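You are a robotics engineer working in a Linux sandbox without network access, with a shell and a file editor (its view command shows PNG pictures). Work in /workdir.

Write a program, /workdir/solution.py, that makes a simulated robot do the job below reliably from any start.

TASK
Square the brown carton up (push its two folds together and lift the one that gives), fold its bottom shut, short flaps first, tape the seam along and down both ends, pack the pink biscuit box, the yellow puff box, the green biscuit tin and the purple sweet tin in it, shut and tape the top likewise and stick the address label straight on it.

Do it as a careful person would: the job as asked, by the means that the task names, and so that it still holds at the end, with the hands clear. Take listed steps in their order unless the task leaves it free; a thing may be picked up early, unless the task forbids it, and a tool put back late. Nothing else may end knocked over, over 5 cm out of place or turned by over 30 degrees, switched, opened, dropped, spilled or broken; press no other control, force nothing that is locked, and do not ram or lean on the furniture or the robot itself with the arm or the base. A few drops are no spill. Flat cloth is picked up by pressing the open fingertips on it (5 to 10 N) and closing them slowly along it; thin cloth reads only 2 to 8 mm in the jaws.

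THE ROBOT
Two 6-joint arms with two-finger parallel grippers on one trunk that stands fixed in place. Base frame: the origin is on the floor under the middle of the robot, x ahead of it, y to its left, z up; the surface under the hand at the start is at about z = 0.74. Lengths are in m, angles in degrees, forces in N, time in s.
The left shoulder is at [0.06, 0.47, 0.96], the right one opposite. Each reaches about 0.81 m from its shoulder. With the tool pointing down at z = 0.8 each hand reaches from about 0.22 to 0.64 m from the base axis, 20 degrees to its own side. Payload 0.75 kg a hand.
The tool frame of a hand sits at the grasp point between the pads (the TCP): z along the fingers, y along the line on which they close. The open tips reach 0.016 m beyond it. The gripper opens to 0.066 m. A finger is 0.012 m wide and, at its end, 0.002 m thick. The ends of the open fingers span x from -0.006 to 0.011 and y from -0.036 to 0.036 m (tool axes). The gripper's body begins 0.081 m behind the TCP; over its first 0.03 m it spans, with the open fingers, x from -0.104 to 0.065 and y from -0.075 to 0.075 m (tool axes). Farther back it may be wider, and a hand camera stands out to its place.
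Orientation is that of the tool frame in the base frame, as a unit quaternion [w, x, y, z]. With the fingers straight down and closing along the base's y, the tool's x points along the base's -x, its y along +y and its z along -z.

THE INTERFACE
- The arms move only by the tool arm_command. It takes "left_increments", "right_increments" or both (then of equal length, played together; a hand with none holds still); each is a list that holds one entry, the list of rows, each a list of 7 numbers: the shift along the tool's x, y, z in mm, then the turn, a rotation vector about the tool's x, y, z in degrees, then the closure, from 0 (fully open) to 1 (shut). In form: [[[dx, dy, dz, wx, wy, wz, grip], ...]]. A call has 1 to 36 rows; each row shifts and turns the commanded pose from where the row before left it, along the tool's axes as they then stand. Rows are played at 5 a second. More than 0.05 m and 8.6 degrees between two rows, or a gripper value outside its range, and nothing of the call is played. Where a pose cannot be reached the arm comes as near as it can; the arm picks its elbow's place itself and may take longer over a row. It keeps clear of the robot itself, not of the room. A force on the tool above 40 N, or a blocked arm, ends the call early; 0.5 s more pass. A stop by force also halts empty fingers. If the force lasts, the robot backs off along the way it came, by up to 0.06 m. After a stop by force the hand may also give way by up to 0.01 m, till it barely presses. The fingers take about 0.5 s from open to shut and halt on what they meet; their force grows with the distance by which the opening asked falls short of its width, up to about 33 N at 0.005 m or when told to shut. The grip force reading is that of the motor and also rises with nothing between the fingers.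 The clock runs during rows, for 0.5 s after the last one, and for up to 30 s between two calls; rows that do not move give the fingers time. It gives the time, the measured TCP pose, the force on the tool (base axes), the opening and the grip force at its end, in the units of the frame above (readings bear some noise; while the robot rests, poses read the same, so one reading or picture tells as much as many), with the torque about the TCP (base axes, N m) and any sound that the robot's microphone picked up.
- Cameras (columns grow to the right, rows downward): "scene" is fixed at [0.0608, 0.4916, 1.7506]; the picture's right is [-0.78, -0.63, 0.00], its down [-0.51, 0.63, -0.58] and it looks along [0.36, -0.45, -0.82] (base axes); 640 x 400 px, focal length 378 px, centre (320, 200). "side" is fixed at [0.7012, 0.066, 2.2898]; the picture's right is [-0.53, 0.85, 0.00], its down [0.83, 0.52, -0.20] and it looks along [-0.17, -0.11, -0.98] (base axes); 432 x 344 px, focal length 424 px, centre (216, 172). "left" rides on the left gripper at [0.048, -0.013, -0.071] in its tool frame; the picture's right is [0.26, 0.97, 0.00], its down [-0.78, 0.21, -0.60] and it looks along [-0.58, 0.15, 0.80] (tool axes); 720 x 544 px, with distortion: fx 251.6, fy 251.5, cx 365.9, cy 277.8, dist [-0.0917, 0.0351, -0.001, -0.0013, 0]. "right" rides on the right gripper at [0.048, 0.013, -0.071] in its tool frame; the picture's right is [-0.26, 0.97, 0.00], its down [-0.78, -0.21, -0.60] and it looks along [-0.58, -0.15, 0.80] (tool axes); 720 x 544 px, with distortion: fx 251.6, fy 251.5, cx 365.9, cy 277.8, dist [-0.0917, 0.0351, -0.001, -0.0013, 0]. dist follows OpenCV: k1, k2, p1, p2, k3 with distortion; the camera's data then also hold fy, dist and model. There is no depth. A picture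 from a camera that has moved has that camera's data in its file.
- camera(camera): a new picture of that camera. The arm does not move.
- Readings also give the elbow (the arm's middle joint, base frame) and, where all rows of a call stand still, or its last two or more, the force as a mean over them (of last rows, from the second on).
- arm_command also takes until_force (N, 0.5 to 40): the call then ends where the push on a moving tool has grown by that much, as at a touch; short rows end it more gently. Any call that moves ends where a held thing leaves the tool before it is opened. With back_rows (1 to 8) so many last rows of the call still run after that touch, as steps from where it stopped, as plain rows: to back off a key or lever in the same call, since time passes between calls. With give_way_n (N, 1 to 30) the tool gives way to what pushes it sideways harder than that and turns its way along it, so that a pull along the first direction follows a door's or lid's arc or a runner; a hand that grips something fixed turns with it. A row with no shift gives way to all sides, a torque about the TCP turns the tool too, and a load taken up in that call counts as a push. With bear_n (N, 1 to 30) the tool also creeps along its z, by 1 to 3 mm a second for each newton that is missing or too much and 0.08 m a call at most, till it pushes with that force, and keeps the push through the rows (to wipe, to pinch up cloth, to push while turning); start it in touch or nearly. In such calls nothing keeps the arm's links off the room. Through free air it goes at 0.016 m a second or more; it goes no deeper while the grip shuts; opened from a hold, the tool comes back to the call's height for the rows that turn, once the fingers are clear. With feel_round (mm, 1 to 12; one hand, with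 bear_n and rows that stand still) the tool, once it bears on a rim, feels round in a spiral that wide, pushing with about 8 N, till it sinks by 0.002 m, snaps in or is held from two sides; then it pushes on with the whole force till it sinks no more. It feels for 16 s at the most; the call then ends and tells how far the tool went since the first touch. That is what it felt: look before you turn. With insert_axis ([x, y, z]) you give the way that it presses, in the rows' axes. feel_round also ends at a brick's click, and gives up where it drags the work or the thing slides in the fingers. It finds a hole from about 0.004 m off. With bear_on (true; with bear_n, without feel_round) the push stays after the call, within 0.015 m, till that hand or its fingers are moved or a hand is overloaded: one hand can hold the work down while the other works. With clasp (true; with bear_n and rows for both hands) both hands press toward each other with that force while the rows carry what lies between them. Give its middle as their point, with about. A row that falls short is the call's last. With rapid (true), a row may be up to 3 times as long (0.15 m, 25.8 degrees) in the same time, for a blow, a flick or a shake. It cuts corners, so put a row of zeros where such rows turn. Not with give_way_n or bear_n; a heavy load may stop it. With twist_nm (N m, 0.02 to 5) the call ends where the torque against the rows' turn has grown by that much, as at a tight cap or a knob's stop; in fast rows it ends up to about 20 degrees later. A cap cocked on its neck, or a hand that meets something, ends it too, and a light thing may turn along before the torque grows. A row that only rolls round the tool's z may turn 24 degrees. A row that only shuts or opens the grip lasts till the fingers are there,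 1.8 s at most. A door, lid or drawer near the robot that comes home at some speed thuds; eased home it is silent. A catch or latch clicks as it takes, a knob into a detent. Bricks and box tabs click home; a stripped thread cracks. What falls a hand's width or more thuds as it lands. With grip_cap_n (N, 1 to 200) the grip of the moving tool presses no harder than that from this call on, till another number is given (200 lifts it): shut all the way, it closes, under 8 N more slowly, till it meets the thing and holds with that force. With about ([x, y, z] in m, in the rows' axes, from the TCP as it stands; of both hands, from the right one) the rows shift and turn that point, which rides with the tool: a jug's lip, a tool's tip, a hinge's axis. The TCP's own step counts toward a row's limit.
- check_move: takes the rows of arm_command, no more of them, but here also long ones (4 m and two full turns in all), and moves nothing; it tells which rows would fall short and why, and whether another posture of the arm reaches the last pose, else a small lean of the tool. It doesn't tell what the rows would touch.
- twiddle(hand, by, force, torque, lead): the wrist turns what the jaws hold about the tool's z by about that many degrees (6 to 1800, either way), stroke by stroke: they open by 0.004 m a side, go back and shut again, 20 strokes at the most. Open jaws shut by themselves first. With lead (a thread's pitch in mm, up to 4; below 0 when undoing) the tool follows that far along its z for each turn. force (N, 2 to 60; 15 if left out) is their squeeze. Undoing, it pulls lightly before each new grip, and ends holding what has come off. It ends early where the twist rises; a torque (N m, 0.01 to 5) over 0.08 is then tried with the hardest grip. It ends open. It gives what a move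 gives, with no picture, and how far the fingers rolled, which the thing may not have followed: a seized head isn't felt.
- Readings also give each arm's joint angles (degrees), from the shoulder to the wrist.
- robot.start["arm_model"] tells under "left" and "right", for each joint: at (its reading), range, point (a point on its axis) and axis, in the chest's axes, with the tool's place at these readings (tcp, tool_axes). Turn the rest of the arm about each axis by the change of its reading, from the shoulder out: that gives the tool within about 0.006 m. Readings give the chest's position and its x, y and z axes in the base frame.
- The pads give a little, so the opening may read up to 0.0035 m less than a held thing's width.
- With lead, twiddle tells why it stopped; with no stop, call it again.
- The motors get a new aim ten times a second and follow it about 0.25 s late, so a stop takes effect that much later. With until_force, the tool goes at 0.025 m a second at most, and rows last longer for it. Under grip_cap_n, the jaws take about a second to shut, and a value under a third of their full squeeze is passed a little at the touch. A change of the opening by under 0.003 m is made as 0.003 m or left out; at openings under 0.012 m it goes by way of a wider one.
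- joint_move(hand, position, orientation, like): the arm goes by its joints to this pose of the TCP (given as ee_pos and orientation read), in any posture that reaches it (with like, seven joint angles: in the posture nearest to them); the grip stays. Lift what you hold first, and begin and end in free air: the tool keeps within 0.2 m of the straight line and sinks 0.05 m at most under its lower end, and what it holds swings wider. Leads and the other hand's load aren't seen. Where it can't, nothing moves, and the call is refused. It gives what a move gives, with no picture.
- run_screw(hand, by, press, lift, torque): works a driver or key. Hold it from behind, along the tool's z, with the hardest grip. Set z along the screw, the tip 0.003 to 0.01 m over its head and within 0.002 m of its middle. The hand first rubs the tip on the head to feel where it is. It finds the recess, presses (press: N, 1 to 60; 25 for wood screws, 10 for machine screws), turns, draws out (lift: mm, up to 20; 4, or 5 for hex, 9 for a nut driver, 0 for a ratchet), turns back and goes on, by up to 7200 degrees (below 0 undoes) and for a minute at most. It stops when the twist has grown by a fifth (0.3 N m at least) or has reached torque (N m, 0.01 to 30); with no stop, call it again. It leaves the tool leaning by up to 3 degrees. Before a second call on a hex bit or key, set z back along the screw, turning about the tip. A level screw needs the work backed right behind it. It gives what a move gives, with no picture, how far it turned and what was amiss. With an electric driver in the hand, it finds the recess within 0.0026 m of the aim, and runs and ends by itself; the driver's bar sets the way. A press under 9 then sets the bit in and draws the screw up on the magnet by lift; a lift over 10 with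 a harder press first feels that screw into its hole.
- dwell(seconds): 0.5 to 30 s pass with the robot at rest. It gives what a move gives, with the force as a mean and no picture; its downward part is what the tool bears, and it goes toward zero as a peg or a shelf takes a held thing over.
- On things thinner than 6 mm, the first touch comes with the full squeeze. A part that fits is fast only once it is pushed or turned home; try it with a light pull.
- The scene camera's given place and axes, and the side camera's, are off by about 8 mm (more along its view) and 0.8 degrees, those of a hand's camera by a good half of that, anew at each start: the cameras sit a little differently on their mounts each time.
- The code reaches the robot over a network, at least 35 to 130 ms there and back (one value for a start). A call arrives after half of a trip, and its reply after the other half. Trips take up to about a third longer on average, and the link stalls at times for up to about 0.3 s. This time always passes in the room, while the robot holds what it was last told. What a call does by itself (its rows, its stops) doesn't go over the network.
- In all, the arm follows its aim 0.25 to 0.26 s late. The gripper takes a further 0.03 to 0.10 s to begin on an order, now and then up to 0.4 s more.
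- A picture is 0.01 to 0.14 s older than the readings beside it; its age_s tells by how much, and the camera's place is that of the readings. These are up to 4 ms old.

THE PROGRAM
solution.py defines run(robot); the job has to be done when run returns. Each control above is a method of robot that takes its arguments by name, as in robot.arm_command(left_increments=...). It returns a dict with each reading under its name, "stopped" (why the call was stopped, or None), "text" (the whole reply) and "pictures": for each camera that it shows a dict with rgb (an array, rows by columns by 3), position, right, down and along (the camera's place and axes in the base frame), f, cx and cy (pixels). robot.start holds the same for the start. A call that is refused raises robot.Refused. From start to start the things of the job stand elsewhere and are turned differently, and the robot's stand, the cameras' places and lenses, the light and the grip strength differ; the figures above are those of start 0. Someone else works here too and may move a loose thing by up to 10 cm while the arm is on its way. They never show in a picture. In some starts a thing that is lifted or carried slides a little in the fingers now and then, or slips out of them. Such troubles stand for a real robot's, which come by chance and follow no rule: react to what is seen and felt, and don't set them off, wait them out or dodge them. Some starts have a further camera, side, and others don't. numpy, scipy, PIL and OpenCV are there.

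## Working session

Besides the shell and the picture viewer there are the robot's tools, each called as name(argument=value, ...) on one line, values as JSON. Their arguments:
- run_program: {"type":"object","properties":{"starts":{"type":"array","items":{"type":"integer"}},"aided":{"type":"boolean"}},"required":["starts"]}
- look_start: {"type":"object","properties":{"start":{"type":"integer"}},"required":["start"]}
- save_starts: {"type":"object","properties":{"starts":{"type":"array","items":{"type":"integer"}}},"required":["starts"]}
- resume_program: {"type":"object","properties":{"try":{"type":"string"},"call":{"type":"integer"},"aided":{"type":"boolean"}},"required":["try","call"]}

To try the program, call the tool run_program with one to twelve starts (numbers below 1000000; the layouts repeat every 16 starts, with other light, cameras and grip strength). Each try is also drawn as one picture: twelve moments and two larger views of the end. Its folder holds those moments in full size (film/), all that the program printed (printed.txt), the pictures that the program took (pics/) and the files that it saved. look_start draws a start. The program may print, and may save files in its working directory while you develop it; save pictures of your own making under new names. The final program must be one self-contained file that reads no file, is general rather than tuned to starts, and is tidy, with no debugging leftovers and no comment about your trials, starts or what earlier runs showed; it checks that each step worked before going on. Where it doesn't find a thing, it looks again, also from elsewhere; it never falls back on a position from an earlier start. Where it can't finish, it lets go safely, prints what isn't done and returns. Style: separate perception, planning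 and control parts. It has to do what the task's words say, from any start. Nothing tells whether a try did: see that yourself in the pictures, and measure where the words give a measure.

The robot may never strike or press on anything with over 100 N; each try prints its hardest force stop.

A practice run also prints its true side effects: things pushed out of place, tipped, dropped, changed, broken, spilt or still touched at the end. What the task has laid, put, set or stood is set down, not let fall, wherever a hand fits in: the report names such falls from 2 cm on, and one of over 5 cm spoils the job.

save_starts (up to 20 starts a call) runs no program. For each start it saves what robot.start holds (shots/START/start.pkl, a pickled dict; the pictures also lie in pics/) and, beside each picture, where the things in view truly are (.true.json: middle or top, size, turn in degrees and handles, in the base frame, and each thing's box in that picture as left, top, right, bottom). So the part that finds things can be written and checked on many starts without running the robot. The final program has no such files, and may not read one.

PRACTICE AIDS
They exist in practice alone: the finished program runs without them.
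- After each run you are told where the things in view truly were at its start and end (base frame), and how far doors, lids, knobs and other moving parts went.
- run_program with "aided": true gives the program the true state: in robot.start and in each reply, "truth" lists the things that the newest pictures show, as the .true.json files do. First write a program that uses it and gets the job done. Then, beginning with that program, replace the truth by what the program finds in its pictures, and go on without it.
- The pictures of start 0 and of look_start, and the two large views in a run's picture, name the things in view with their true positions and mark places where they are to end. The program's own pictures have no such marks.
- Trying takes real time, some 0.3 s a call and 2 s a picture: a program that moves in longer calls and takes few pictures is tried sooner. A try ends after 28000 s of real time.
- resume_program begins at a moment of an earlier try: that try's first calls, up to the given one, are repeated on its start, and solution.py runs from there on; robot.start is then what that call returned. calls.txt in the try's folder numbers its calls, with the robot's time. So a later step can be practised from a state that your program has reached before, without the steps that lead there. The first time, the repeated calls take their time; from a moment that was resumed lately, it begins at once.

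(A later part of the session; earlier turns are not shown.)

```bash
cd /workdir/dev; sed -n 331,601p d_job.py; cat z_run.py; cat harness.py
```

```text
            body.move(0.1, right=above)
        else:
            raise Trouble("the tape gun is not seen under the fingers")
        body.move(0.06, right=gun_grasp(blend(gun, seen, 0.5), right.offsets)[0])
        body.hold(5, cap=200, right=SHUT)
        require(0.019 < right.width < 0.026, "the handle of the tape gun is not in the fingers")
        right.held = GUN_OUTLINE
        body.move(0.05, right=raising[0])
        right.load = (0.25, np.zeros(3))
        body.move(0.1, right=raising[1:])
        right.load = GUN_LOAD
        body.move(0.12, right=raised(raising[-1], 0.15))
        require(0.02 < right.width < 0.0227, "the tape gun does not sit straight in the fingers")

    def put_gun_back(self):
        body, right = self.body, self.right
        aside = np.clip(self.things[GUN][1, 3] + 0.375, 0, 0.02)
        gun = self.things[GUN] = shifted(self.things[GUN], (-0.005, -aside, 0))
        grasp, above = gun_grasp(gun, right.offsets)
        lowering = gun_raising(shifted(gun, -0.045 * X))[::-1]
        body.approach(0.15, right=[raised(lowering[0], 0.17), raised(lowering[0], 0.01), *lowering, grasp])
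        right.load = (0.25, np.zeros(3))
        body.move(0.1, right=lowering)
        body.move(0.05, right=grasp)
        right.held, right.load = NOTHING, NO_LOAD
        body.hold(6, right=[SHUT, SHUT, closure(0.05)])
        body.move(0.1, right=[grasp @ pose(-0.05 * Z), above])

    def run_tape(self, rim):
        """Roll the tape up the right end, along the seam and down the left end, and cut it by tipping the gun."""
        body, right = self.body, self.right
        wall, top = END_WALL + ROLLER_RADIUS, 0.0015 + ROLLER_RADIUS
        lane = rim @ pose((self.lanes[0], 0, 0)) @ GUN_DROOP
        straight, miss = right.width, np.zeros(3)

        def roll(speed, along, up, *way, end=0):
            """Pressing on an end wall levers the jaws open; the opening tells how far the gun has turned in them."""
            twist = pose(R=rot_z(end * np.clip((right.width - straight) / OPENING_PER_TWIST, 0, 14)))
            body.press(right=rim[:3, :3] @ (0, along, up))
            body.move(speed, right=[lane @ shifted(with_roller(*place), -miss) @ inv(twist) for place in way])
            return at(inv(lane) @ right.pose @ twist, right.push_point) - (0, *way[-1][:2])

        def along_end(end, *way):
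            for off, up, pitch, force in way:
                error = roll(0.03, -end * force, 0, (end * (wall + off), up, pitch, 11 * (end > 0)), end=end)
                miss[:] = np.clip(miss + error * (0.7, 0, 0.5), -0.012, 0.012)

        def along_seam(*way):
            for y, pitch, down in way:
                error = roll(0.04, 3, -down, (y, top, pitch))
                require(error[2] > (-0.009 if y < 0.07 else -0.05), "the roller is not on top of the carton")
                miss[:] = np.clip((miss[0] + 0.7 * error[0], 0, -error[2]), -0.01, 0.012)

        right.push_point = at(inv(GUN_GRASP), ROLLER[:3, 3])
        body.approach(0.12, right=[lane @ with_roller(*place) for place in (
            (-0.15, 0.06, -45), (-0.14, -0.028, -76), (-wall, 0, -85), (-0.05, top, -25), (0.1, top, 0), (wall, 0, 35, 11))])
        body.press(left=rim[:3, :3] @ (0, -3, -18))
        body.hold(2, left=OPEN)
        along_end(-1, (0.008, -0.028, -76, 0), (0, -0.028, -76, 7), (0, -0.016, -81, 7), (0, -0.004, -85, 7))
        roll(0.03, 2, 2, (-wall, 0.012, -75), (-END_WALL - 0.004, top + 0.008, -50), end=-1)
        miss[1:] = 0
        roll(0.03, 1, 0, (-END_WALL + 0.006, top + 0.012, -38))
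        roll(0.03, 2, -3, (-END_WALL + 0.008, top, -35))
        along_seam((-0.095, -30, 9), (-0.05, -25, 9))
        body.press(left=0)
        body.move(0.08, left=rim @ astride_seam(0.025))
        body.move(0.08, {"left": closure(0.002)}, left=[rim @ beside_seam(0.03), rim @ beside_seam(0.008)])
        body.press(left=-15 * Z)
        body.move(0.04, left=rim @ beside_seam(0))
        along_seam((0.01, -25, 9), (0.06, -22, 9), (0.094, -12, 9))
        roll(0.03, 0, 0, (0.105, top + 0.005, -5), (wall + 0.008, top + 0.003, 30, 9))
        along_end(1, (0.014, -0.003, 35, 0), (0.008, -0.006, 35, 0), (0, -0.007, 35, 7), (0, -0.014, 32, 7),
                  (0, -0.022, 28, 7), (0, -0.03, 24, 7))
        roll(0.02, -6, 0, (wall, -0.03, 0, 6), end=1)
        roll(0.04, 0, 0, (wall + 0.03, -0.03, 0), (wall + 0.03, 0.04, -10), end=1)
        body.press(left=0)
        body.move(0.1, left=rim @ beside_seam(0.05))
        body.move(0.06, right=rim @ with_roller(0, 0.09, -20))
        right.push_point = FINGERTIP

    def seam_is_taped(self):
        rim = self.carton.rim
        faces = {"top": (rim @ pose(0.0015 * Z), 0.104),
                 **both(lambda h: (rim @ pose((0, SIDE[h] * END_WALL, -0.022), rot_x(-90 * SIDE[h])), 0.011))}
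        seen = {name: [] for name in faces}
        for turn, tilt in ((0, 30), (-15, 42), (20, 36)):
            for hand, s in SIDE.items():
                view = self.look(hand, at(rim, (0, 0.08 * s, 0)), self.carton.yaw - s * (90 - turn) - 20 * (s < 0), tilt, 0.24)
                for name in ("top", hand):
                    seen[name].append(tape_cover(view, *faces[name]))
            if all(np.mean(np.fmax.reduce(covers) == 1) > 0.95 for covers in seen.values()):
                return True
        return False

    # ---- turning over

    def set_straight(self):
        """Drag the carton between the fingertips till its ends face the arms."""
        body = self.body
        places = [flat_pose(0.38, y, yaw) for yaw in (0, 8, 16) for y in (-0.02, -0.01, -0.03, 0, -0.04)]
        place = roomiest(places, [on_end_wall(hand, 0.083, 10, 90, 0, 0.01) for hand in SIDE], self.things)
        for _ in range(3):
            middle = self.see_carton(spread=(2, 0, 0, 0, 0)).middle
            if is_near(middle, place, 0.015, 5):
                return

            def tips(hand, frame, off=0.0, up=0.0):
                return within_reach(hand, frame @ on_end_wall(hand, up, 40, 90, -0.7 * heading(frame[:3, 0]), off), 0.583)

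            body.approach(0.1, BOTH_POINTED, **both(lambda h: [tips(h, middle, 0.025, 0.1), tips(h, middle, 0.02)]))
            body.move(0.04, **both(lambda h: tips(h, middle)))
            straight = self.expect(Carton.standing("bottom up", place, self.carton.flaps)).middle
            for frame in (blend(middle, straight, t) for t in np.linspace(0, 1, 5)):
                self.push_both(frame, -6 * Y, 6 * Y)
                body.move(0.08, **both(lambda h: tips(h, frame)))
            body.press(left=0, right=0)
            body.move(0.08, **both(lambda h: [tips(h, straight, 0.015), tips(h, straight, 0.025, 0.1)]))
        raise Trouble("the carton does not follow the fingers")

    def turn_over(self):
        """Hold the carton by its ends between the fingertips, and roll it over."""
        body = self.body
        if self.carton.stance == "bottom up":
            place = flat_pose(self.carton.x, self.carton.y, self.carton.yaw)

            def tips(*way):
                return both(lambda h: [place @ on_end_wall(h, up, rise, roll, 0, off) for up, rise, roll, off in way])

            rolling = [(0.19, 3, roll, 0) for roll in range(90, 271, 30)]
            body.approach(0.1, BOTH_POINTED, **tips((0.2, 25, 90, 0.02), (0.095, 12, 90, 0.011), *rolling, (0.083, 9, 270, 0)))
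            body.move(0.04, **tips((0.095, 10, 90, 0)))
            self.push_both(place, -7 * Y, 7 * Y)
            body.hold(2, **BOTH_POINTED)
            body.move(0.09, **tips(*rolling, (0.095, 9, 270, 0)))
            body.move(0.03, **tips((0.083, 10, 270, 0)))
            self.expect(Carton.standing("upright", place, (0, 0, 0, 0)))
            body.press(left=0, right=0)
            body.move(0.04, **tips((0.083, 10, 270, 0.008), (0.11, 10, 270, 0.016)))
            body.move(0.15, **tips((0.22, 5, 270, 0.04)))
        self.see_carton()

    def spread_flaps(self):
        """Bend the long flaps outward, so that a hand fits between them."""
        body, rim = self.body, self.carton.rim
        body.approach(0.1, BOTH_POINTED, **both(lambda h: [
            rim @ raised(inside_long_flap(h, -20), 0.06), rim @ inside_long_flap(h, -15), rim @ inside_long_flap(h, 80)]))
        for start, end, outward, down in ((-15, 20, 1, 0), (20, 50, 1, 1), (50, 80, 0, 2)):
            self.push_both(rim, (-outward, 0, -down), (outward, 0, -down))
            body.move(0.05, **both(lambda h: [rim @ inside_long_flap(h, a) for a in np.linspace(start, end, 4)]))
        body.press(left=0, right=0)
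        body.move(0.1, **both(lambda h: [rim @ inside_long_flap(h, 50), rim @ inside_long_flap(h, 20),
                                         rim @ shifted(inside_long_flap(h, 20), (0, 0.05 * SIDE[h], 0.1))]))
        self.expect(self.carton.with_flaps(-30, -30, 0, 0))
        carton = self.see_carton(self.carton.with_flaps(0, 0, 0, 0), spread=(3, 15, 15, 8, 8))
        require(max(carton.flaps[:2]) < -10, "a long flap is still in the way")

    # ---- packing and labelling

    def pack(self, name):
        body, left = self.body, self.left
        body.travel(right=PARK)
        hold, size = gripping_goods(name), (BOX_SIZE if name in BOXES else TIN_SIZE)
        rim, place = self.carton.rim, place_in_carton(name)
        way_in = [within_reach("left", rim @ shifted(place, (-inward * place[0, 3], 0, up)) @ hold, 0.585)
                  for inward, up in ((1, 0.1 - place[2, 3] + size[2]), (0.6, 0.1), (0.1, 0.02), (0, 0))]

        def grasp_of(place):
            turn = wrap(heading(place[:3, 0]) + 70, 180) - 70 if name in BOXES else 0
            return flat_pose(*place[:2, 3], turn, place[2, 3]) @ hold

        grasp = grasp_of(self.see_thing(name))
        for _ in range(3):
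            body.approach(0.15, {"left": OPEN}, left=[
                within_reach("left", raised(grasp, 0.13)), raised(grasp, 0.05), grasp, *carrying(grasp, way_in[0]), *way_in])
            seen = find_thing(body.views("left")[0], name, self.things[name])
            if seen is None:
                break
            grasp, before, self.things[name] = grasp_of(seen), grasp, seen
            if is_near(grasp, before, 0.015, 10):
                break
            body.move(0.15, left=within_reach("left", raised(before, 0.13)))
        body.move(0.06, left=[raised(grasp, 0.03), grasp])
        body.hold(6, cap=9, left=SHUT)
        require(abs(left.width - size[1] + 0.001) < 0.004, f"the {name} is not in the fingers")
        left.held = block(inv(hold), size, (0, 0, -size[2] / 2))
        body.move(0.13, left=[*carrying(grasp, way_in[0]), *way_in[:2]])
        require(left.width > size[1] - 0.006, f"the {name} has slipped out")
        body.move(0.08, left=way_in[2])
        body.move(0.04, left=way_in[3])
        require(left.width > size[1] - 0.006, f"the {name} has slipped out")
        left.held = NOTHING
        body.hold(3, left=closure(size[1] + 0.007))
        body.move(0.1, left=way_in[2::-1])

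    def stick_label(self):
        rim = self.see_carton(spread=(2, 0, 0, 0, 0)).rim
        stuck = self.see_label_on(rim) if self.label_taken else None
        if stuck is None:
            self.take_label()
            self.lay_label(rim)
        else:
            self.body.approach(0.08, {"left": closure(0.04)}, left=[rim @ on_label(0.06, 0.07), rim @ on_label(0.045, 0.012)])
            self.dab(rim, 0.045, 0.01)
        self.dab(rim, -0.02, -0.042)
        self.body.press(left=0)
        self.body.move(0.1, left=rim @ on_label(0, 0.08))
        stuck = self.see_label_on(rim)
        require(stuck is not None, "the label is not seen on the carton")
        require(abs(wrap(heading(stuck[:3, 0]) - self.carton.yaw - 90, 180)) < 10, "the label is askew")

    def take_label(self):
        body, label = self.body, self.see_thing(LABEL)
        body.approach(0.08, {"right": closure(0.026)}, right=[
            label @ pinching_label(*place) for place in ((-0.09, 0.07), (-0.075, 0), (-0.045, 0), (-0.035, 0.15, 80))])
        body.move(0.04, right=label @ pinching_label(-0.045, 0))
        body.hold(4, cap=200, right=SHUT)
        self.label_taken = True
        body.move(0.03, right=[label @ pinching_label(-0.043, 0.02), label @ pinching_label(-0.038, 0.05)])
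        body.move(0.05, right=[label @ pinching_label(-0.038, 0.1, 65), label @ pinching_label(-0.038, 0.15, 80)])

    def lay_label(self, rim):
        """Let the label's far end down on the carton, hold it there with the left hand, and slip the right one off."""
        body = self.body
        laying = [within_reach("right", rim @ laying_label(*place), 0.592) for place in (
            (-0.04, 0.15), (-0.024, 0.075), (-0.024, 0.06), (-0.036, 0.035), (-0.042, 0.008))]
        body.approach(0.08, right=laying)
        body.move(0.04, right=laying[2:])
        body.approach(0.08, {"left": closure(0.04)}, left=[rim @ on_label(0.06, 0.07), rim @ on_label(0.045, 0.012)])
        self.dab(rim, 0.045, 0.01)
        body.move(0.03, right=raised(laying[-1], 0.003), grips={"right": closure(0.012)})
        body.hold(3, right=closure(0.012))
        body.move(0.03, right=within_reach("right", rim @ laying_label(-0.085, 0.016), 0.588))
        body.move(0.1, right=within_reach("right", rim @ touch((-0.08, -0.13, 0.08), tool(90, 45, 90), FINGERTIP)))

    def see_label_on(self, rim):
        for azimuth, tilt in ((-50, 15), (-10, 25), (-90, 30)):
            view = self.look("left", at(rim, (-0.03, 0, 0)), azimuth, tilt, 0.24)
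            stuck = find_shape(view, white, label_shape, rim[2, 3] + 0.002, 180)
            if stuck is not None and is_near(rim, stuck, 0.06):
                return stuck
        return None

    def dab(self, rim, *places):
        """Press the label on at some places along it, and stay on the last."""
        for along in places:
            self.body.press(left=0)
            self.body.move(0.06, left=[raised(self.left.goal, 0.01), rim @ on_label(along, 0.012)])
            self.body.press(left=-7 * Z)
            self.body.move(0.03, left=rim @ on_label(along, 0.001))

    # ---- ending, and getting out of trouble

    def park(self):
        self.body.travel(BOTH_OPEN, left=PARK, right=PARK)

    def let_go(self):
        """Lift the hands off the work, lay the tape gun back if it is held, and park."""
        body = self.body
        body.press(left=0, right=0)
        for hand, arm in body.arms.items():
            arm.push_point = FINGERTIP
            holds_gun = arm.held is GUN_OUTLINE and arm.width > 0.015
            if not holds_gun:
                arm.held, arm.load = NOTHING, NO_LOAD
                body.hold(3, **{hand: closure(arm.width + 0.014)})
            for height in (0.03, 0.05, 0.06):
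                with suppress(Trouble):
                    body.move(0.1, **{hand: within_reach(hand, raised(arm.goal, height))})
        if len(self.right.held):
            self.put_gun_back()
        self.park()


def run(robot):
    job = Job(robot)
    steps = job.steps()
    for number, (what, step) in enumerate(steps):
        for _ in range(3):
            try:
                step()
                break
            except (Trouble, robot.Refused) as trouble:
                print(f"Trouble in trying to {what}: {trouble}")
                with suppress(Trouble, robot.Refused):
                    job.let_go()
        else:
            print("Not done:", "; ".join(what for what, _ in steps[number:]))
            return
    print("The carton is packed, taped and labelled.")


# ---- development harness (not part of the final program)
import pickle, os, sys, time, traceback, json, functools
np.set_printoptions(precision=3, suppress=True, linewidth=220)
LOG = open('log.txt', 'w')
def log(*a): print(*a, file=LOG, flush=True)
class Tap:
    def __init__(s, robot): s.r = robot; s.start = robot.start; s.Refused = robot.Refused; s.n = 0; s.truth = {}; s.clock = robot.start.get('clock', 0); s.see(robot.start); s.last = robot.start
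    def see(s, r):
        s.clock = r.get('clock', s.clock)
        for t in r.get('truth') or []: s.truth[t['name']] = dict(t, at=s.clock)
    def __getattr__(s, name):
        def f(**k):
            r = getattr(s.r, name)(**k); s.n += 1; s.see(r)
            if name != 'camera': s.last = r
            extra = [l for l in r['text'].split('\n') if l and not l.startswith(('left_', 'right_', 'chest', 'clock', 'right joints', 'left joints', 'stops so far', 'taken'))]
            if extra: log('      !', s.n, r.get('clock'), ' | '.join(extra)[:260])
            return r
        return f
TAP = None; JOB = None; VIEWS = []; REC = []
def true_carton():
    T = TAP.truth
    if 'brown carton' not in T: return ''
    c = T['brown carton']; s = ''
    if 'brown carton back wall' in T:
        s = f"mid {((np.array(c['centre']) + T['brown carton back wall']['centre']) / 2).round(3)} "
    s += f"yaw {wrap(c.get('yaw', 0) + 90):.1f} tilt {c.get('tilt')} "
    for n, t in sorted(T.items()):
        if 'now' in t: s += ''.join(w[0] for w in n.split()[2:]) + ('=' if t['at'] >= TAP.clock - 1.0 else '~') + f"{t['now']:.0f} "
    return s
def true_thing(name):
    t = TAP.truth.get('blue tape gun' if name == GUN else name)
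    return f"true {t['centre']} yaw {t['yaw']} tilt {t.get('tilt')}" if t else ''
def _spy_vision():
    g = globals(); fc, ft, vi, fw, tc = find_carton, find_thing, View.__init__, fits_well, tape_cover; last = [None]
    def init(s, picture, arm, *a):
        vi(s, picture, arm, *a); s.n = TAP.n
        VIEWS.append(dict(n=s.n, hand=arm.hand, read=s.read, in_the_way=s.in_the_way, truth=dict(TAP.truth), width=arm.width))
    def fits(a, c, least=40): last[0] = (a, c, least); return fw(a, c, least)
    def carton(views, guesses, spread, *a, **k):
        t0 = time.time(); c = fc(views, guesses, spread, *a, **k); ns = [v.n for v in views]
        VIEWS[-1]['carton'] = (ns, [(x.stance, x.numbers) for x in guesses], spread, c and (c.stance, c.numbers))
        log('    carton', ns, c and (c.stance, c.numbers[:2].round(3).tolist(), c.numbers[2:].round().astype(int).tolist()), last[0], f'{time.time()-t0:.1f}s |', true_carton()); return c
    def thing(view, name, *a, **k):
        T = ft(view, name, *a, **k); log('    thing', view.n, name, None if T is None else (T[:3, 3], round(heading(T[:3, 0]))), true_thing(name)); return T
    def cover(view, *a):
        r = tc(view, *a); log('    tape', view.n, ''.join('?' if np.isnan(x) else '#' if x else '.' for x in r)); return r
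    View.__init__ = init; g.update(find_carton=carton, find_thing=thing, fits_well=fits, tape_cover=cover)
def _spy_job():
    quiet = ('spread_of_hands', 'bend', 'reach_folds', 'dab', 'steps', 'expect', 'push_both', 'look', 'see_carton', 'see_thing')
    for name, f in list(vars(Job).items()):
        if callable(f) and not name.startswith('_') and name not in quiet:
            def wrap_(f, name):
                @functools.wraps(f)
                def g(s, *a, **k):
                    log(f'  > {name} {a[0] if a and isinstance(a[0], str) else ""} call {TAP.n} t={TAP.clock:.0f}'); save(f'{TAP.n:03d}')
                    try: return f(s, *a, **k)
                    except (Trouble, TAP.Refused) as e:
                        if not hasattr(e, 'told'):
                            e.told = 1; log('  TROUBLE', TAP.n, e, [(x.name, x.lineno) for x in traceback.extract_tb(e.__traceback__) if x.name != 'g'][:4]); status()
                        raise
                return g
            setattr(Job, name, wrap_(f, name))
    send = Body.send
    def spy(b, steps, options):
        r = send(b, steps, options); fr = [x for x in traceback.extract_stack() if hasattr(Job, x.name) and x.name != '__init__']
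        where = (fr[-1].name, fr[-1].lineno) if fr else None
        REC.append((TAP.n, TAP.clock, where, r, {h: dict(pose=a.pose, goal=a.goal, push=a.push.copy(), width=a.width, F=TAP.last.get(h + '_wrist_force'), q=a.joints) for h, a in b.arms.items() if h in steps}))
        if FILM and where and where[0] in FILM and FILM_FROM <= TAP.n: snap(where[0], FILM_CAMS)
        if ROLLER_LOG and where and where[0] == 'run_tape' and 'right' in steps and 'blue tape gun' in TAP.truth:
            h = b.heard.replace('heard: ', '').replace('rip', 'R').replace('snap', 'S').replace(', ', ''); b.heard = ''
            log('    roller', true_roller(JOB), f"w{JOB.right.width*1000:.1f} x{at(inv(JOB.carton.rim) @ JOB.right.pose, JOB.right.push_point)[0]*1000:.0f}", h)
        if TAP.n >= LAST_CALL: raise SystemExit
        return r
    Body.send = spy
def true_roller(j):
    TAP.camera(camera='scene'); T=TAP.truth; t=T['blue tape gun']; c=np.array(t['centre']); d=unit(c-t['handles'][0])
    zz=-j.right.pose[:3,2]; zz=unit(zz-d*(zz@d)); R=np.c_[d,np.cross(zz,d),zz]@rot_z(-heading((0.094,0.018)))
    mid=(np.array(T['brown carton']['centre'])+T['brown carton back wall']['centre'])/2; yaw=j.carton.yaw+wrap(T['brown carton']['yaw']+90-j.carton.yaw,180)
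    P=inv(flat_pose(mid[0],mid[1],yaw,mid[2]+0.048))@pose(c,R)@ROLLER
    return f"{P[0,3]*1000:.0f},{P[1,3]*1000:.0f},{P[2,3]*1000:.0f} p{-np.degrees(np.arctan2(P[2,0],P[1,0])):.0f}"
ROLLER_LOG = False
FILM = (); FILM_CAMS = ('scene',); FILM_FROM = 0; LAST_CALL = 9999
def status(tag=''):
    for h, a in JOB.body.arms.items():
        if a.aim is not None: log('   ', TAP.n, tag, h[0], 'p', a.pose[:3, 3], 'err', ((a.pose - a.goal)[:3, 3] * 1000).round(1), 'F', TAP.last.get(h + '_wrist_force'), 'w', a.width)
def snap(tag, cams=('scene',)):
    for c in cams: TAP.camera(camera=c)
    log('    snap', TAP.n, tag, true_carton(), TAP.truth.get('brown carton right wall', {}).get('centre'))
def save(tag):
    b = JOB.body; r = b.robot; b.robot = None
    for a in b.arms.values(): a.blind = np.packbits(a.blind) if np.ndim(a.blind) == 2 else a.blind
    def plain(o):
        if isinstance(o, (Body, Arm, Carton, Obstacle, Job)): return ('@', type(o).__name__, plain(vars(o)))
        if isinstance(o, dict): return {k: plain(v) for k, v in o.items()}
        return o
    pickle.dump((TAP.n, STEP[0], plain(JOB), TAP.truth), open(f'state_{tag}.pkl', 'wb')); b.robot = r
    for a in b.arms.values(): a.blind = np.unpackbits(a.blind).reshape(544, 720) > 0 if np.ndim(a.blind) == 1 else a.blind
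def revive(o):
    if isinstance(o, tuple) and o and isinstance(o[0], str) and o[0] == '@':
        c = globals()[o[1]]; x = Arm('left') if c is Arm else c.__new__(c); x.__dict__.update(revive(o[2]))
        if c is Arm and np.ndim(x.blind) == 1: x.blind = np.unpackbits(x.blind).reshape(544, 720) > 0
        return x
    return {k: revive(v) for k, v in o.items()} if isinstance(o, dict) else o
STEP = [0]; RESUME = None; STOP = None; FIRST = None; TRIES = 3; EXPERIMENT = None
final_run = run
def run(robot):
    global TAP, JOB
    TAP = Tap(robot); _spy_vision(); _spy_job(); JOB = Job(TAP); first = 0
    if RESUME:
        TAP.n, first, state, truth = pickle.load(open(RESUME, 'rb')); TAP.truth = {**truth, **TAP.truth}; old = revive(state)
        JOB.body.__dict__.update({k: v for k, v in vars(old.body).items() if k != 'robot'})
        JOB.__dict__.update({k: v for k, v in vars(old).items() if k not in ('body', 'left', 'right')}); JOB.left, JOB.right = JOB.body.arms.values()
        if len(JOB.right.held): JOB.right.held = GUN_OUTLINE
    try:
        if EXPERIMENT: EXPERIMENT(JOB)
        else:
            steps = JOB.steps(); every = Job.steps; count = {}
            def numbered(i, what, step):
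                def f():
                    STEP[0] = i; count[i] = count.get(i, 0) + 1; log(f'== {i} {what}')
                    if count[i] > TRIES: raise SystemExit
                    return step()
                return what, f
            JOB.steps = lambda: [numbered(i, *s) for i, s in enumerate(steps)][first if FIRST is None else FIRST:STOP]
            real = Job; js = JOB.steps; del JOB.__dict__['steps']; real.steps = lambda s: js(); new = Job.__new__; Job.__init__ = lambda s, r: None; Job.__new__ = lambda c, *a: JOB
            final_run(TAP)
    except SystemExit: log('gave up')
    except Exception: log(traceback.format_exc()); print('EXC')
    log('end', TAP.n, TAP.clock, true_carton())
    pickle.dump((REC, VIEWS), open('rec.pkl', 'wb')); save('end')
```

```bash
cd /workdir/runs; ls 108_start125 | grep -v state_ | head -20; tail -15 108_start125/printed.txt | cut -c1-300; grep -n "TROUBLE\|^==\|left the tool\|thud" 108_start125/log.txt | cut -c1-220 | tail -32
```

```text
calls.txt
film
film.png
log.txt
pics
printed.txt
rec.pkl
solution.py
Trouble in trying to pack the pink biscuit box: stopped in row 6 (left hand): the held thing left the tool; the commanded pose is now the measured one
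Trouble in trying to tape the top: stopped in row 10 (right hand): the held thing left the tool; the commanded pose is now the measured one
Trouble in trying to tape the top: the right hand cannot work from [ 0.452 -0.287  0.894]
Trouble in trying to tape the top: the right hand cannot work from [ 0.454 -0.285  0.894]
Not done: tape the top; stick the label on; take the hands away
28:      ! 205 291.1 stopped in row 1 (right hand): the held thing left the tool; the commanded pose is now the measured one
29:      ! 206 292.9 stopped in row 2 (right hand): the held thing left the tool; the commanded pose is now the measured one
30:      ! 207 294.8 stopped in row 1 (left hand): the held thing left the tool; the commanded pose is now the measured one
31:      ! 208 296.3 stopped in row 1 (left hand): the held thing left the tool; the commanded pose is now the measured one
32:      ! 209 299.3 stopped in row 7 (right hand): the held thing left the tool; the commanded pose is now the measured one
34:== 5 fold the long flaps of the bottom
37:== 6 tape the bottom
85:== 7 set the carton straight
89:== 8 turn it over
92:== 9 open its flaps wide
95:== 10 pack the pink biscuit box
100:      ! 377 562.5 stopped in row 6 (left hand): the held thing left the tool; the commanded pose is now the measured one
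101:  TROUBLE 377 stopped in row 6 (left hand): the held thing left the tool; the commanded pose is now the measured one [('pack', 1749), ('move', 1186), ('play', 1120)]
106:== 10 pack the pink biscuit box
110:== 11 pack the yellow puff box
114:== 12 pack the green biscuit tin
118:== 13 pack the purple sweet tin
122:== 14 fold the short flaps of the top
125:      ! 458 699.4 stopped in row 3 (right hand): the held thing left the tool; the commanded pose is now the measured one
126:      ! 459 700.5 stopped in row 1 (right hand): the held thing left the tool; the commanded pose is now the measured one
127:      ! 460 701.6 stopped in row 2 (left hand): the held thing left the tool; the commanded pose is now the measured one
128:      ! 461 702.9 stopped in row 1 (right hand): the held thing left the tool; the commanded pose is now the measured one
129:      ! 462 704.2 stopped in row 1 (right hand): the held thing left the tool; the commanded pose is now the measured one
130:      ! 463 706.8 stopped in row 9 (left hand): the held thing left the tool; the commanded pose is now the measured one
132:== 15 fold the long flaps of the top
135:== 16 tape the top
179:      ! 561 840.9 stopped in row 10 (right hand): the held thing left the tool; the commanded pose is now the measured one
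180:  TROUBLE 561 stopped in row 10 (right hand): the held thing left the tool; the commanded pose is now the measured one [('put_gun_back', 1586), ('move', 1186), ('play', 1120)]
185:== 16 tape the top
191:  TROUBLE 584 the right hand cannot work from [ 0.452 -0.287  0.894] [('take_gun', 1559), ('approach', 1211), ('travel', 1200), ('posture_for', 694)]
196:== 16 tape the top
202:  TROUBLE 606 the right hand cannot work from [ 0.454 -0.285  0.894] [('take_gun', 1559), ('approach', 1211), ('travel', 1200), ('posture_for', 694)]
```

View /workdir/runs/108_start125/film.png

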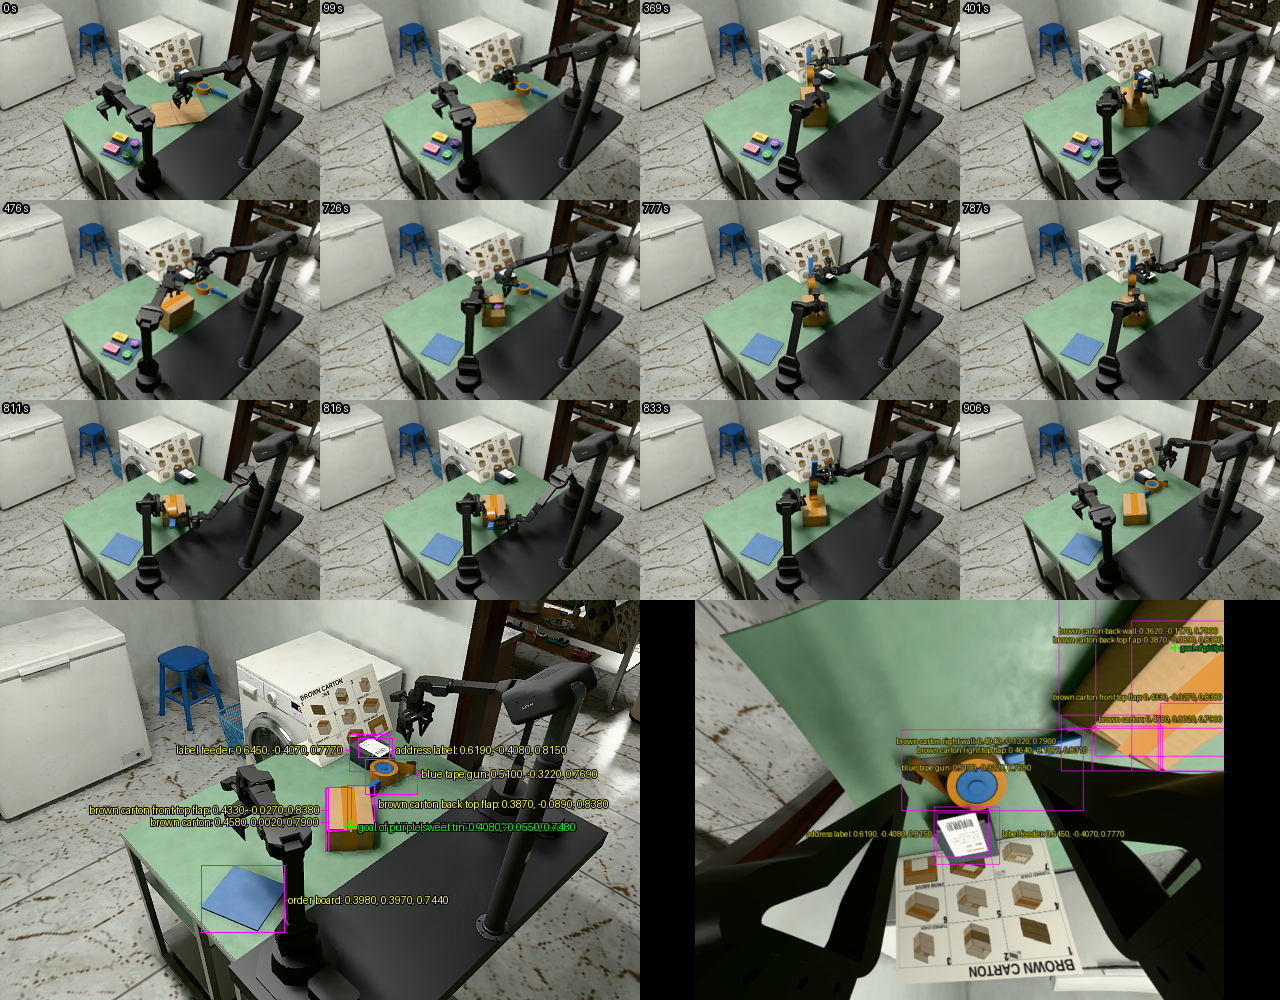

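```bash
cd /workdir/dev; cat dv.py; cat dry2.py; cat q4.py; cat sm; cat lg
```

```text
import pickle,glob,sys,warnings; warnings.simplefilter("ignore")
exec(open('/workdir/dev/a_geom.py').read())
for f in sorted(glob.glob('/workdir/dev/b_*.py')): exec(open(f).read())
exec(open('/workdir/dev/c_control.py').read())
for f in sorted(glob.glob('/workdir/dev/d_*.py')): exec(open(f).read())
np.set_printoptions(precision=3,suppress=True,linewidth=200)
def proj(p,T,X):
    c=(np.asarray(X)-T[:3,3])@T[:3,:3]; x=c[...,0]/c[...,2]; y=c[...,1]/c[...,2]
    if 'dist' in p:
        k1,k2,p1,p2,k3=p['dist']; r=x*x+y*y; f=1+k1*r+k2*r*r
        x,y=x*f+2*p1*x*y+p2*(r+2*x*x), y*f+p1*(r+2*y*y)+2*p2*x*y
    u=np.stack([p['f']*x+p['cx'],p.get('fy',p['f'])*y+p['cy']],-1); u[c[...,2]<0.005]=-1e4; return u
def ortho_view(p,T,o,ex,ey,ra,rb,res,grid=0.01,gamma=0.55):
    a=np.arange(ra[0],ra[1],res); b=np.arange(rb[1],rb[0],-res)
    P=np.asarray(o)+a[None,:,None]*np.asarray(ex)+b[:,None,None]*np.asarray(ey); u=proj(p,T,P).astype(np.float32)
    im=cv2.remap(p['rgb'],u[...,0],u[...,1],cv2.INTER_CUBIC); im=(255*(im/255.)**gamma).astype(np.uint8); ov=im.copy()
    for g in np.arange(np.ceil(ra[0]/grid)*grid,ra[1],grid):
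        x=int(round((g-ra[0])/res)); cv2.line(ov,(x,0),(x,len(b)),(255,0,0),1); cv2.putText(im,f'{g*1000:.0f}',(x+1,10),0,0.33,(255,255,0),1)
    for g in np.arange(np.ceil(rb[0]/grid)*grid,rb[1],grid):
        y=int(round((rb[1]-g)/res)); cv2.line(ov,(0,y),(len(a),y),(255,0,0),1); cv2.putText(im,f'{g*1000:.0f}',(1,y-1),0,0.33,(255,255,0),1)
    return cv2.addWeighted(im,0.7,ov,0.3,0)
def show(ims,cols=3,out='/workdir/v/a.png'):
    h=max(i.shape[0] for i in ims);w=max(i.shape[1] for i in ims);cols=min(cols,len(ims)); W=np.zeros((h*-(-len(ims)//cols),w*cols,3),np.uint8)
    for k,i in enumerate(ims): W[k//cols*h:k//cols*h+i.shape[0],k%cols*w:k%cols*w+i.shape[1]]=i
    cv2.imwrite(out,W[:,:,::-1])
def load(pat):
    f=sorted(glob.glob('/workdir/runs/'+pat))[-1]; p,arms,truth=pickle.load(open(f,'rb')); c=f[:-4].split('_')[-1]
    tcp={h:forward(h,a[0]+a[1]) for h,a in arms.items()}
    T=tcp[c]@arms[c][2] if c in arms else pose(p['position'],square_up(np.c_[p['right'],p['down'],p['along']]))
    return p,T,tcp,truth
def mkview(d,arm):
    arm.read=d['read']; v=View(d['picture'],arm); v.d=d; return v
def overlay(v,solids,ev=None,camera=None,scale=0.6):
    p=v.d['picture']; K=np.array([[p['f'],0,p['cx']],[0,p['fy'],p['cy']],[0,0,1]]); im=cv2.undistort(p['rgb'],K,np.array(p['dist']))
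    im=(255*(im/255.)**0.75).astype(np.uint8)
    if solids:
        px,hs=hulls_of(v,solids,camera); m=paint([px[h] for h in hs],im.shape[:2]); cs,_=cv2.findContours(m,cv2.RETR_LIST,cv2.CHAIN_APPROX_NONE); cv2.drawContours(im,cs,-1,(255,0,0),1)
        if ev is not None:
            for t in Outline(v,ev,solids,camera,4).target: cv2.circle(im,tuple(np.int32(t+0.5).tolist()),2,(0,0,255),-1)
    return cv2.resize(im[::-1,::-1],None,fx=scale,fy=scale,interpolation=cv2.INTER_AREA)
def flat_true(t):
    t=t['brown carton']; yaw=t['yaw']+90; c=np.array(t['centre'])-rot_z(yaw)@(0,0.075,0); return Carton('lying',c[0],c[1],yaw,88)
def data(s):
    D=pickle.load(open(f'/workdir/runs/076_start{s}/data.pkl','rb')); arms={h:Arm(h) for h in SIDE}; C=pickle.load(open('/workdir/dev/cals.pkl','rb'))[s]
    for h in arms: arms[h].__dict__.update(C[h])
    return D,arms
import json
def revive(o):
    if isinstance(o, tuple) and o and isinstance(o[0], str) and o[0] == '@':
        c = globals()[o[1]]; x = Arm('left') if c is Arm else c.__new__(c); x.__dict__.update(revive(o[2]))
        if c is Arm and np.ndim(x.blind) == 1: x.blind = np.unpackbits(x.blind).reshape(544, 720) > 0
        return x
    return {k: revive(v) for k, v in o.items()} if isinstance(o, dict) else o
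class Run:
    def __init__(s,pat='[0-9]*'):
        s.d=sorted(glob.glob('/workdir/runs/'+pat+'*/'))[-1]; s.rec,vs=pickle.load(open(s.d+'rec.pkl','rb')); s.vs={v['n']:v for v in vs}
        s.job=revive(pickle.load(open(s.d+'state_end.pkl','rb'))[2]); s.arms=s.job.body.arms
        pics=sorted((f for f in glob.glob(s.d+'pics/*.png') if '/000_' not in f),key=lambda f:int(f.split('/')[-1].split('_')[0]))
        ns=[int(l.split()[0]) for l in open(s.d+'calls.txt') if l.split()[-1]=='camera']; s.pic=dict(zip(ns[::-1],pics[::-1]))
    def view(s,n):
        d=dict(s.vs[n]); f=s.pic[n][:-4]; p=json.load(open(f+'.json')); p['rgb']=cv2.imread(f+'.png')[:,:,::-1].copy(); d['picture']=p
        a=s.arms[d['hand']]; a.read=d['read']; v=View(p,a,d['in_the_way']); v.d=d; return v
    def moves(s,a,b):
        for n,t,w,r,H in s.rec:
            if a<=n<=b: print(n,f'{t:.0f}',w,r[0] or '',*[f"| {h[0]} {x['pose'][:3,3]} e{((x['pose']-x['goal'])[:3,3]*1000).round().astype(int)} P{x['push'].round().astype(int)} w{x['width']}" for h,x in H.items()])
def evim(ev,scale=0.6): return cv2.resize(np.uint8(np.repeat(ev[::-1,::-1,None],3,2)*127+128),None,fx=scale,fy=scale,interpolation=cv2.INTER_AREA)
def taping(pat,k=0):
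    R=Run(pat); L=open(R.d+'log.txt').read().split('\n'); st=[int(l.split('call')[1].split()[0]) for l in L if '> run_tape' in l][k]
    heard={int(l.split()[1]):l.split('heard: ')[1] for l in L if 'heard' in l}
    c=revive(pickle.load(open(R.d+f'state_{st:03d}.pkl','rb'))[2]).carton; out=[]
    for n,t,w,_,H in R.rec:
        if st+3<n<st+24 and w[0]=='run_tape':
            if 'right' in H:
                P,G=(inv(c.rim)@H['right'][k]@inv(GUN_GRASP)@ROLLER for k in ('pose','goal')); out.append(f"{n} {(P[:3,3]*1000).round().astype(int)} e{((P-G)[:3,3]*1000).round().astype(int)} p{-np.degrees(np.arctan2(P[2,0],P[1,0])):.0f} w{H['right']['width']*1000:.1f} {heard.get(n,'')}")
            else: out.append(f"{n} L e{((inv(c.rim)@H['left']['pose']-inv(c.rim)@H['left']['goal'])[:3,3]*1000).round().astype(int)}")
    print(pat,' | '.join(out).replace('[ ','[').replace('  ',' '))
def taping(pat,k=0,F=False):
    R=Run(pat); L=open(R.d+'log.txt').read().split('\n'); st=[int(l.split('call')[1].split()[0]) for l in L if '> run_tape' in l][k]
    heard={int(l.split()[1]):l.split('heard: ')[1] for l in L if 'heard' in l}
    c=revive(pickle.load(open(R.d+f'state_{st:03d}.pkl','rb'))[2]).carton; out=[]
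    for n,t,w,_,H in R.rec:
        if n>st+3:
            if w[0]=='put_gun_back': break
            if 'right' in H:
                P,G=(inv(c.rim)@H['right'][k]@inv(GUN_GRASP)@ROLLER for k in ('pose','goal')); i=lambda v:','.join(str(int(round(x))) for x in v)
                out.append(f"{n} {i(P[:3,3]*1000)} e{i((P-G)[1:3,3]*1000)} p{-np.degrees(np.arctan2(P[2,0],P[1,0])):.0f} w{H['right']['width']*1000:.1f} {heard.get(n,'')}"+(f" F{i(c.rim[:3,:3].T@H['right']['F'])}" if F else ''))
    print(pat,' | '.join(out).replace('  ',' '))
"""kinematic dry run of the whole job over layouts, with clearances"""
exec(open('/workdir/dev/dv.py').read())
import json,time,traceback
GUNY={0:-0.42,2:-0.368,4:-0.42,5:-0.352,7:-0.394,9:-0.37,11:-0.47}
ROOMIEST=roomiest; COS=set()
def layout(s):
    T={}
    for c in ('scene','side','left','right'):
        try: j=json.load(open(f'/workdir/shots/{s}/pics/000_{c}.true.json'))
        except: continue
        for t in (j if isinstance(j,list) else j.get('things',j.get('truth'))): T[t['name']]=t
    W={n:flat_pose(*T[n]['centre'][:2],T[n]['yaw']*(n in BOXES),T[n]['foot_top_z'][1]) for n in BOXES+TINS}
    t=T[LABEL]; W[LABEL]=flat_pose(*t['centre'][:2],t['yaw']+90,0.815)
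    W[GUN]=flat_pose(0.36 if s in(5,7,8,9,11) else 0.41 if s in(0,12,13) else 0.46,GUNY.get(s,-0.35 if s%2 else -0.47),9,0.769)
    return W,flat_true(T)
def one(s,verbose):
    W,flat=layout(s); start=pickle.load(open(f'/workdir/shots/{s}/start.pkl','rb')); g=globals()
    class Fake:
        Refused=Exception
        def __init__(x): x.start=start
    job=Job(Fake()); b=job.body; rows=[0,0]; worst={}; cur=['']
    obs={n:Obstacle(W[n],np.vstack((box_shape if n in BOXES else tin_shape)(np.eye(4)))) for n in BOXES+TINS}
    class Drum:
        def distance(x,p):
            l=at(inv(W[GUN]),p)-(0.0367,0.009,0); be=np.stack([np.hypot(l[...,0],l[...,1])-0.055,np.abs(l[...,2])-0.029],-1); return np.min(np.linalg.norm(np.maximum(be,0),axis=-1)+np.minimum(be.max(-1),0),axis=-1)
    obs.update(roll=Drum(),handle=Obstacle(W[GUN],gun_shape(np.eye(4))[0]),nose=Obstacle(W[GUN],[(0.09,-0.065,-0.029),(0.152,-0.03,0.029)]),feeder=Obstacle(W[LABEL],[(-0.033,-0.06,-0.075),(0.085,0.06,0)]),label=Obstacle(W[LABEL],label_shape(np.eye(4))[0]),leaflet=Obstacle(W[LABEL]@pose((0.105,0,-0.075),rot_y(18)),[(0,-0.3,0),(0.2,0.21,0.33)]))
    def rec(k,v,lim):
        if v<lim: k=(cur[0],)+k; worst[k]=min(worst.get(k,1e9),v)
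    def send(steps,options):
        fn=[f.name for f in traceback.extract_stack() if hasattr(Job,f.name) and f.name not in ("__init__","bend","reach_folds")]; cur[0]=fn[-1]
        for h,part in steps.items():
            a=b.arms[h]; q=np.array([a.aim]+[p[0] for p in part]); rec((h[0],'jump'),-np.abs(np.diff(q,axis=0)).max(),-22); rec((h[0],'room'),min(room_in_joints(x) for x in q),5)
            O=a.outline; O[[1,2,14,15],1]-=np.sign(O[[1,2,14,15],1])*0.033*min(part[-1][3],0.67); P=np.array([at(forward(h,x),O) for x in q]); wr=np.array([arm_frames(h,x)[0][2] for x in q]); rec((h[0],'trunk'),1000*np.maximum(wr[:,0]-0.19,wr[:,2]-0.92).min(),0)
            rec((h[0],'platform'),1000*np.maximum(P[...,0]-0.195,P[...,2]-0.855).min() if 'gun' not in cur[0] else 99,17)
            if cur[0]=='pack' and len(a.held): rec((h[0],'flaps'),1000*min(Obstacle(job.carton.rim,[(-0.075,0.108,-0.09),(0.075,0.116,0.072)]).distance(P).min(),9),12)
            rec((h[0],'table'),1000*(P[:,[i for i in range(P.shape[1]) if i%13>1 and i<26],2].min()-TABLE),8)
            if GUN in job.things and not len(b.arms['right'].held): W[GUN]=job.things[GUN]; obs.update(handle=Obstacle(W[GUN],gun_shape(np.eye(4))[0]),nose=Obstacle(W[GUN],[(0.09,-0.065,-0.029),(0.152,-0.03,0.029)]))
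            for n,o in obs.items():
                if (n in('roll','handle','nose') and (len(b.arms['right'].held) or 'gun' in cur[0])) or (n in BOXES+TINS and n in gone) or (n=='label' and cur[0]=='stick_label'): continue
                rec((h[0],n[:6]),1000*o.distance(P).min(),8)
                if verbose and o.distance(P).min()<0.008: k=np.unravel_index(o.distance(P[:,:,None]).argmin(),P.shape[:2]); print(cur[0],n,rows[1],k[1],P[k],O[k[1]])
            a.aim,a.lean,a.command,a.grip=part[-1]; a.read=a.aim-a.offsets
            a.width=(1-a.grip)*0.066 if a.grip<1 else {'stand_up':0.0025,'take_gun':0.0218,'run_tape':0.0218,'roll':0.0218}.get(cur[0],0.053)
        if cur[0]=='seam_is_taped' or (cur[0]=='look' and 'seam_is_taped' in fn):
            for h in steps:
                c=at(inv(job.carton.rim),at(b.arms[h].goal,b.arms[h].mount[:3,3]))-(0,SIDE[h]*END_WALL,-0.022); COS.add((h,round(SIDE[h]*unit(c)[1],2)))
        rows[0]+=len(part)+2.5; rows[1]+=1; return None,len(part)
    def place(h,T):
        a=b.arms[h]; a.aim=inverse(h,T,a.joints); a.command=a.command_for(a.aim,0); a.read=a.aim-a.offsets; a.synced=True
    b.send=send; b.place=place; b.views=lambda *h:[None]*len(h); b.feel_down=lambda *h:dict.fromkeys(h,0.007); gone=set()
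    g.update(calibrate=lambda v:flat,find_carton=lambda v,gs,sp:gs[0],find_thing=lambda v,n,*a,**k:W[n],tape_cover=lambda *a:np.ones(5),find_shape=lambda *a:job.carton.rim@flat_pose(0,0,90,0))
    out=[]; PL=[]; g['roomiest']=lambda *a:(lambda p:(PL.append((*p[:2,3].round(3).tolist(),round(heading(p[:3,0])))),p)[1])(ROOMIEST(*a))
    for what,step in job.steps():
        if what.startswith('pack'): gone.add(what[9:])
        t0=time.time(); r0=rows[0]
        try: step()
        except Trouble as e: print(s,'FAIL',what,e,[(f.name,f.lineno) for f in traceback.extract_tb(e.__traceback__)][1:]); break
        out.append(f'{what[:14]} {(rows[0]-r0)*0.2:.0f}s/{time.time()-t0:.1f}')
    if verbose: print(*out,sep='; '); print('total',rows[0]*0.2,rows[1])
    return worst
ALL={}
for s in [int(a) for a in sys.argv[1:]] or range(16):
    for k,v in one(s,len(sys.argv)==2).items(): ALL.setdefault(k,{})[s]=round(v)
for k,v in ALL.items(): print(*k,dict(sorted(v.items(),key=lambda x:x[1])[:5]),len(v))
print(sorted(COS))
exec(open('dv.py').read())
def mv(p,a,b):
    d=glob.glob('/workdir/runs/'+p+'/')[0]; rec,_=pickle.load(open(d+'rec.pkl','rb')); print(p)
    for n,t,w,r,H in rec:
        if a<=n<=b: print(n,w[0][:6],'!'*bool(r[0]),*[f"| {h[0]} {(x['pose'][:3,3]*1000).round().astype(int)} e{((x['pose']-x['goal'])[:3,3]*1000).round().astype(int)} w{x['width']*1000:.1f}" for h,x in H.items()])
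if __name__=='__main__': mv(sys.argv[1],int(sys.argv[2]),int(sys.argv[3]))
#!/bin/bash
# one line per start of a batch: troubles and end
cd /workdir/runs; p=${1:-$(ls -d [0-9]*/|sort|tail -1|cut -c1-3)}
for d in $(ls -d ${p}_*/|sort -V); do echo "$d $(grep '^==' $d/log.txt|tail -1|cut -c1-30) | $(grep '^end' $d/log.txt|cut -c1-14) pops $(grep -c '> pop_open' $d/log.txt) drags $(grep -c '> drag_flat' $d/log.txt) raises $(grep -c '> raise_walls' $d/log.txt) snaps $(grep -o snap $d/log.txt|wc -l)"
grep -E 'TROUBLE|thud|Traceback|Error|stopped' $d/log.txt | grep -vE "^ +! [0-9]+ [0-9.]+ stopped in row [0-9]+ \(.* hand\): the held thing left the tool" | sed -E "s/; the commanded pose is now.*//; s/ +/ /g; s/, \('require', [0-9]+\)//" | cut -c1-${W:-170}; done
#!/bin/bash
# compact log of newest run (or given pattern)
cd /workdir/runs; d=$(ls -d ${1:-[0-9]}*/|sort|tail -1); echo $d
sed -E 's/ (bbf|btf|fbf|ftf|lbf|ltf|rbf|rtf)[=~]-?[01]\b//g; s/ (bw|rw)[=~][0-9]+//g; s/; the commanded pose is now.*//; s/array//g; s/ +/ /g' $d/log.txt | cut -c1-${W:-230}
```

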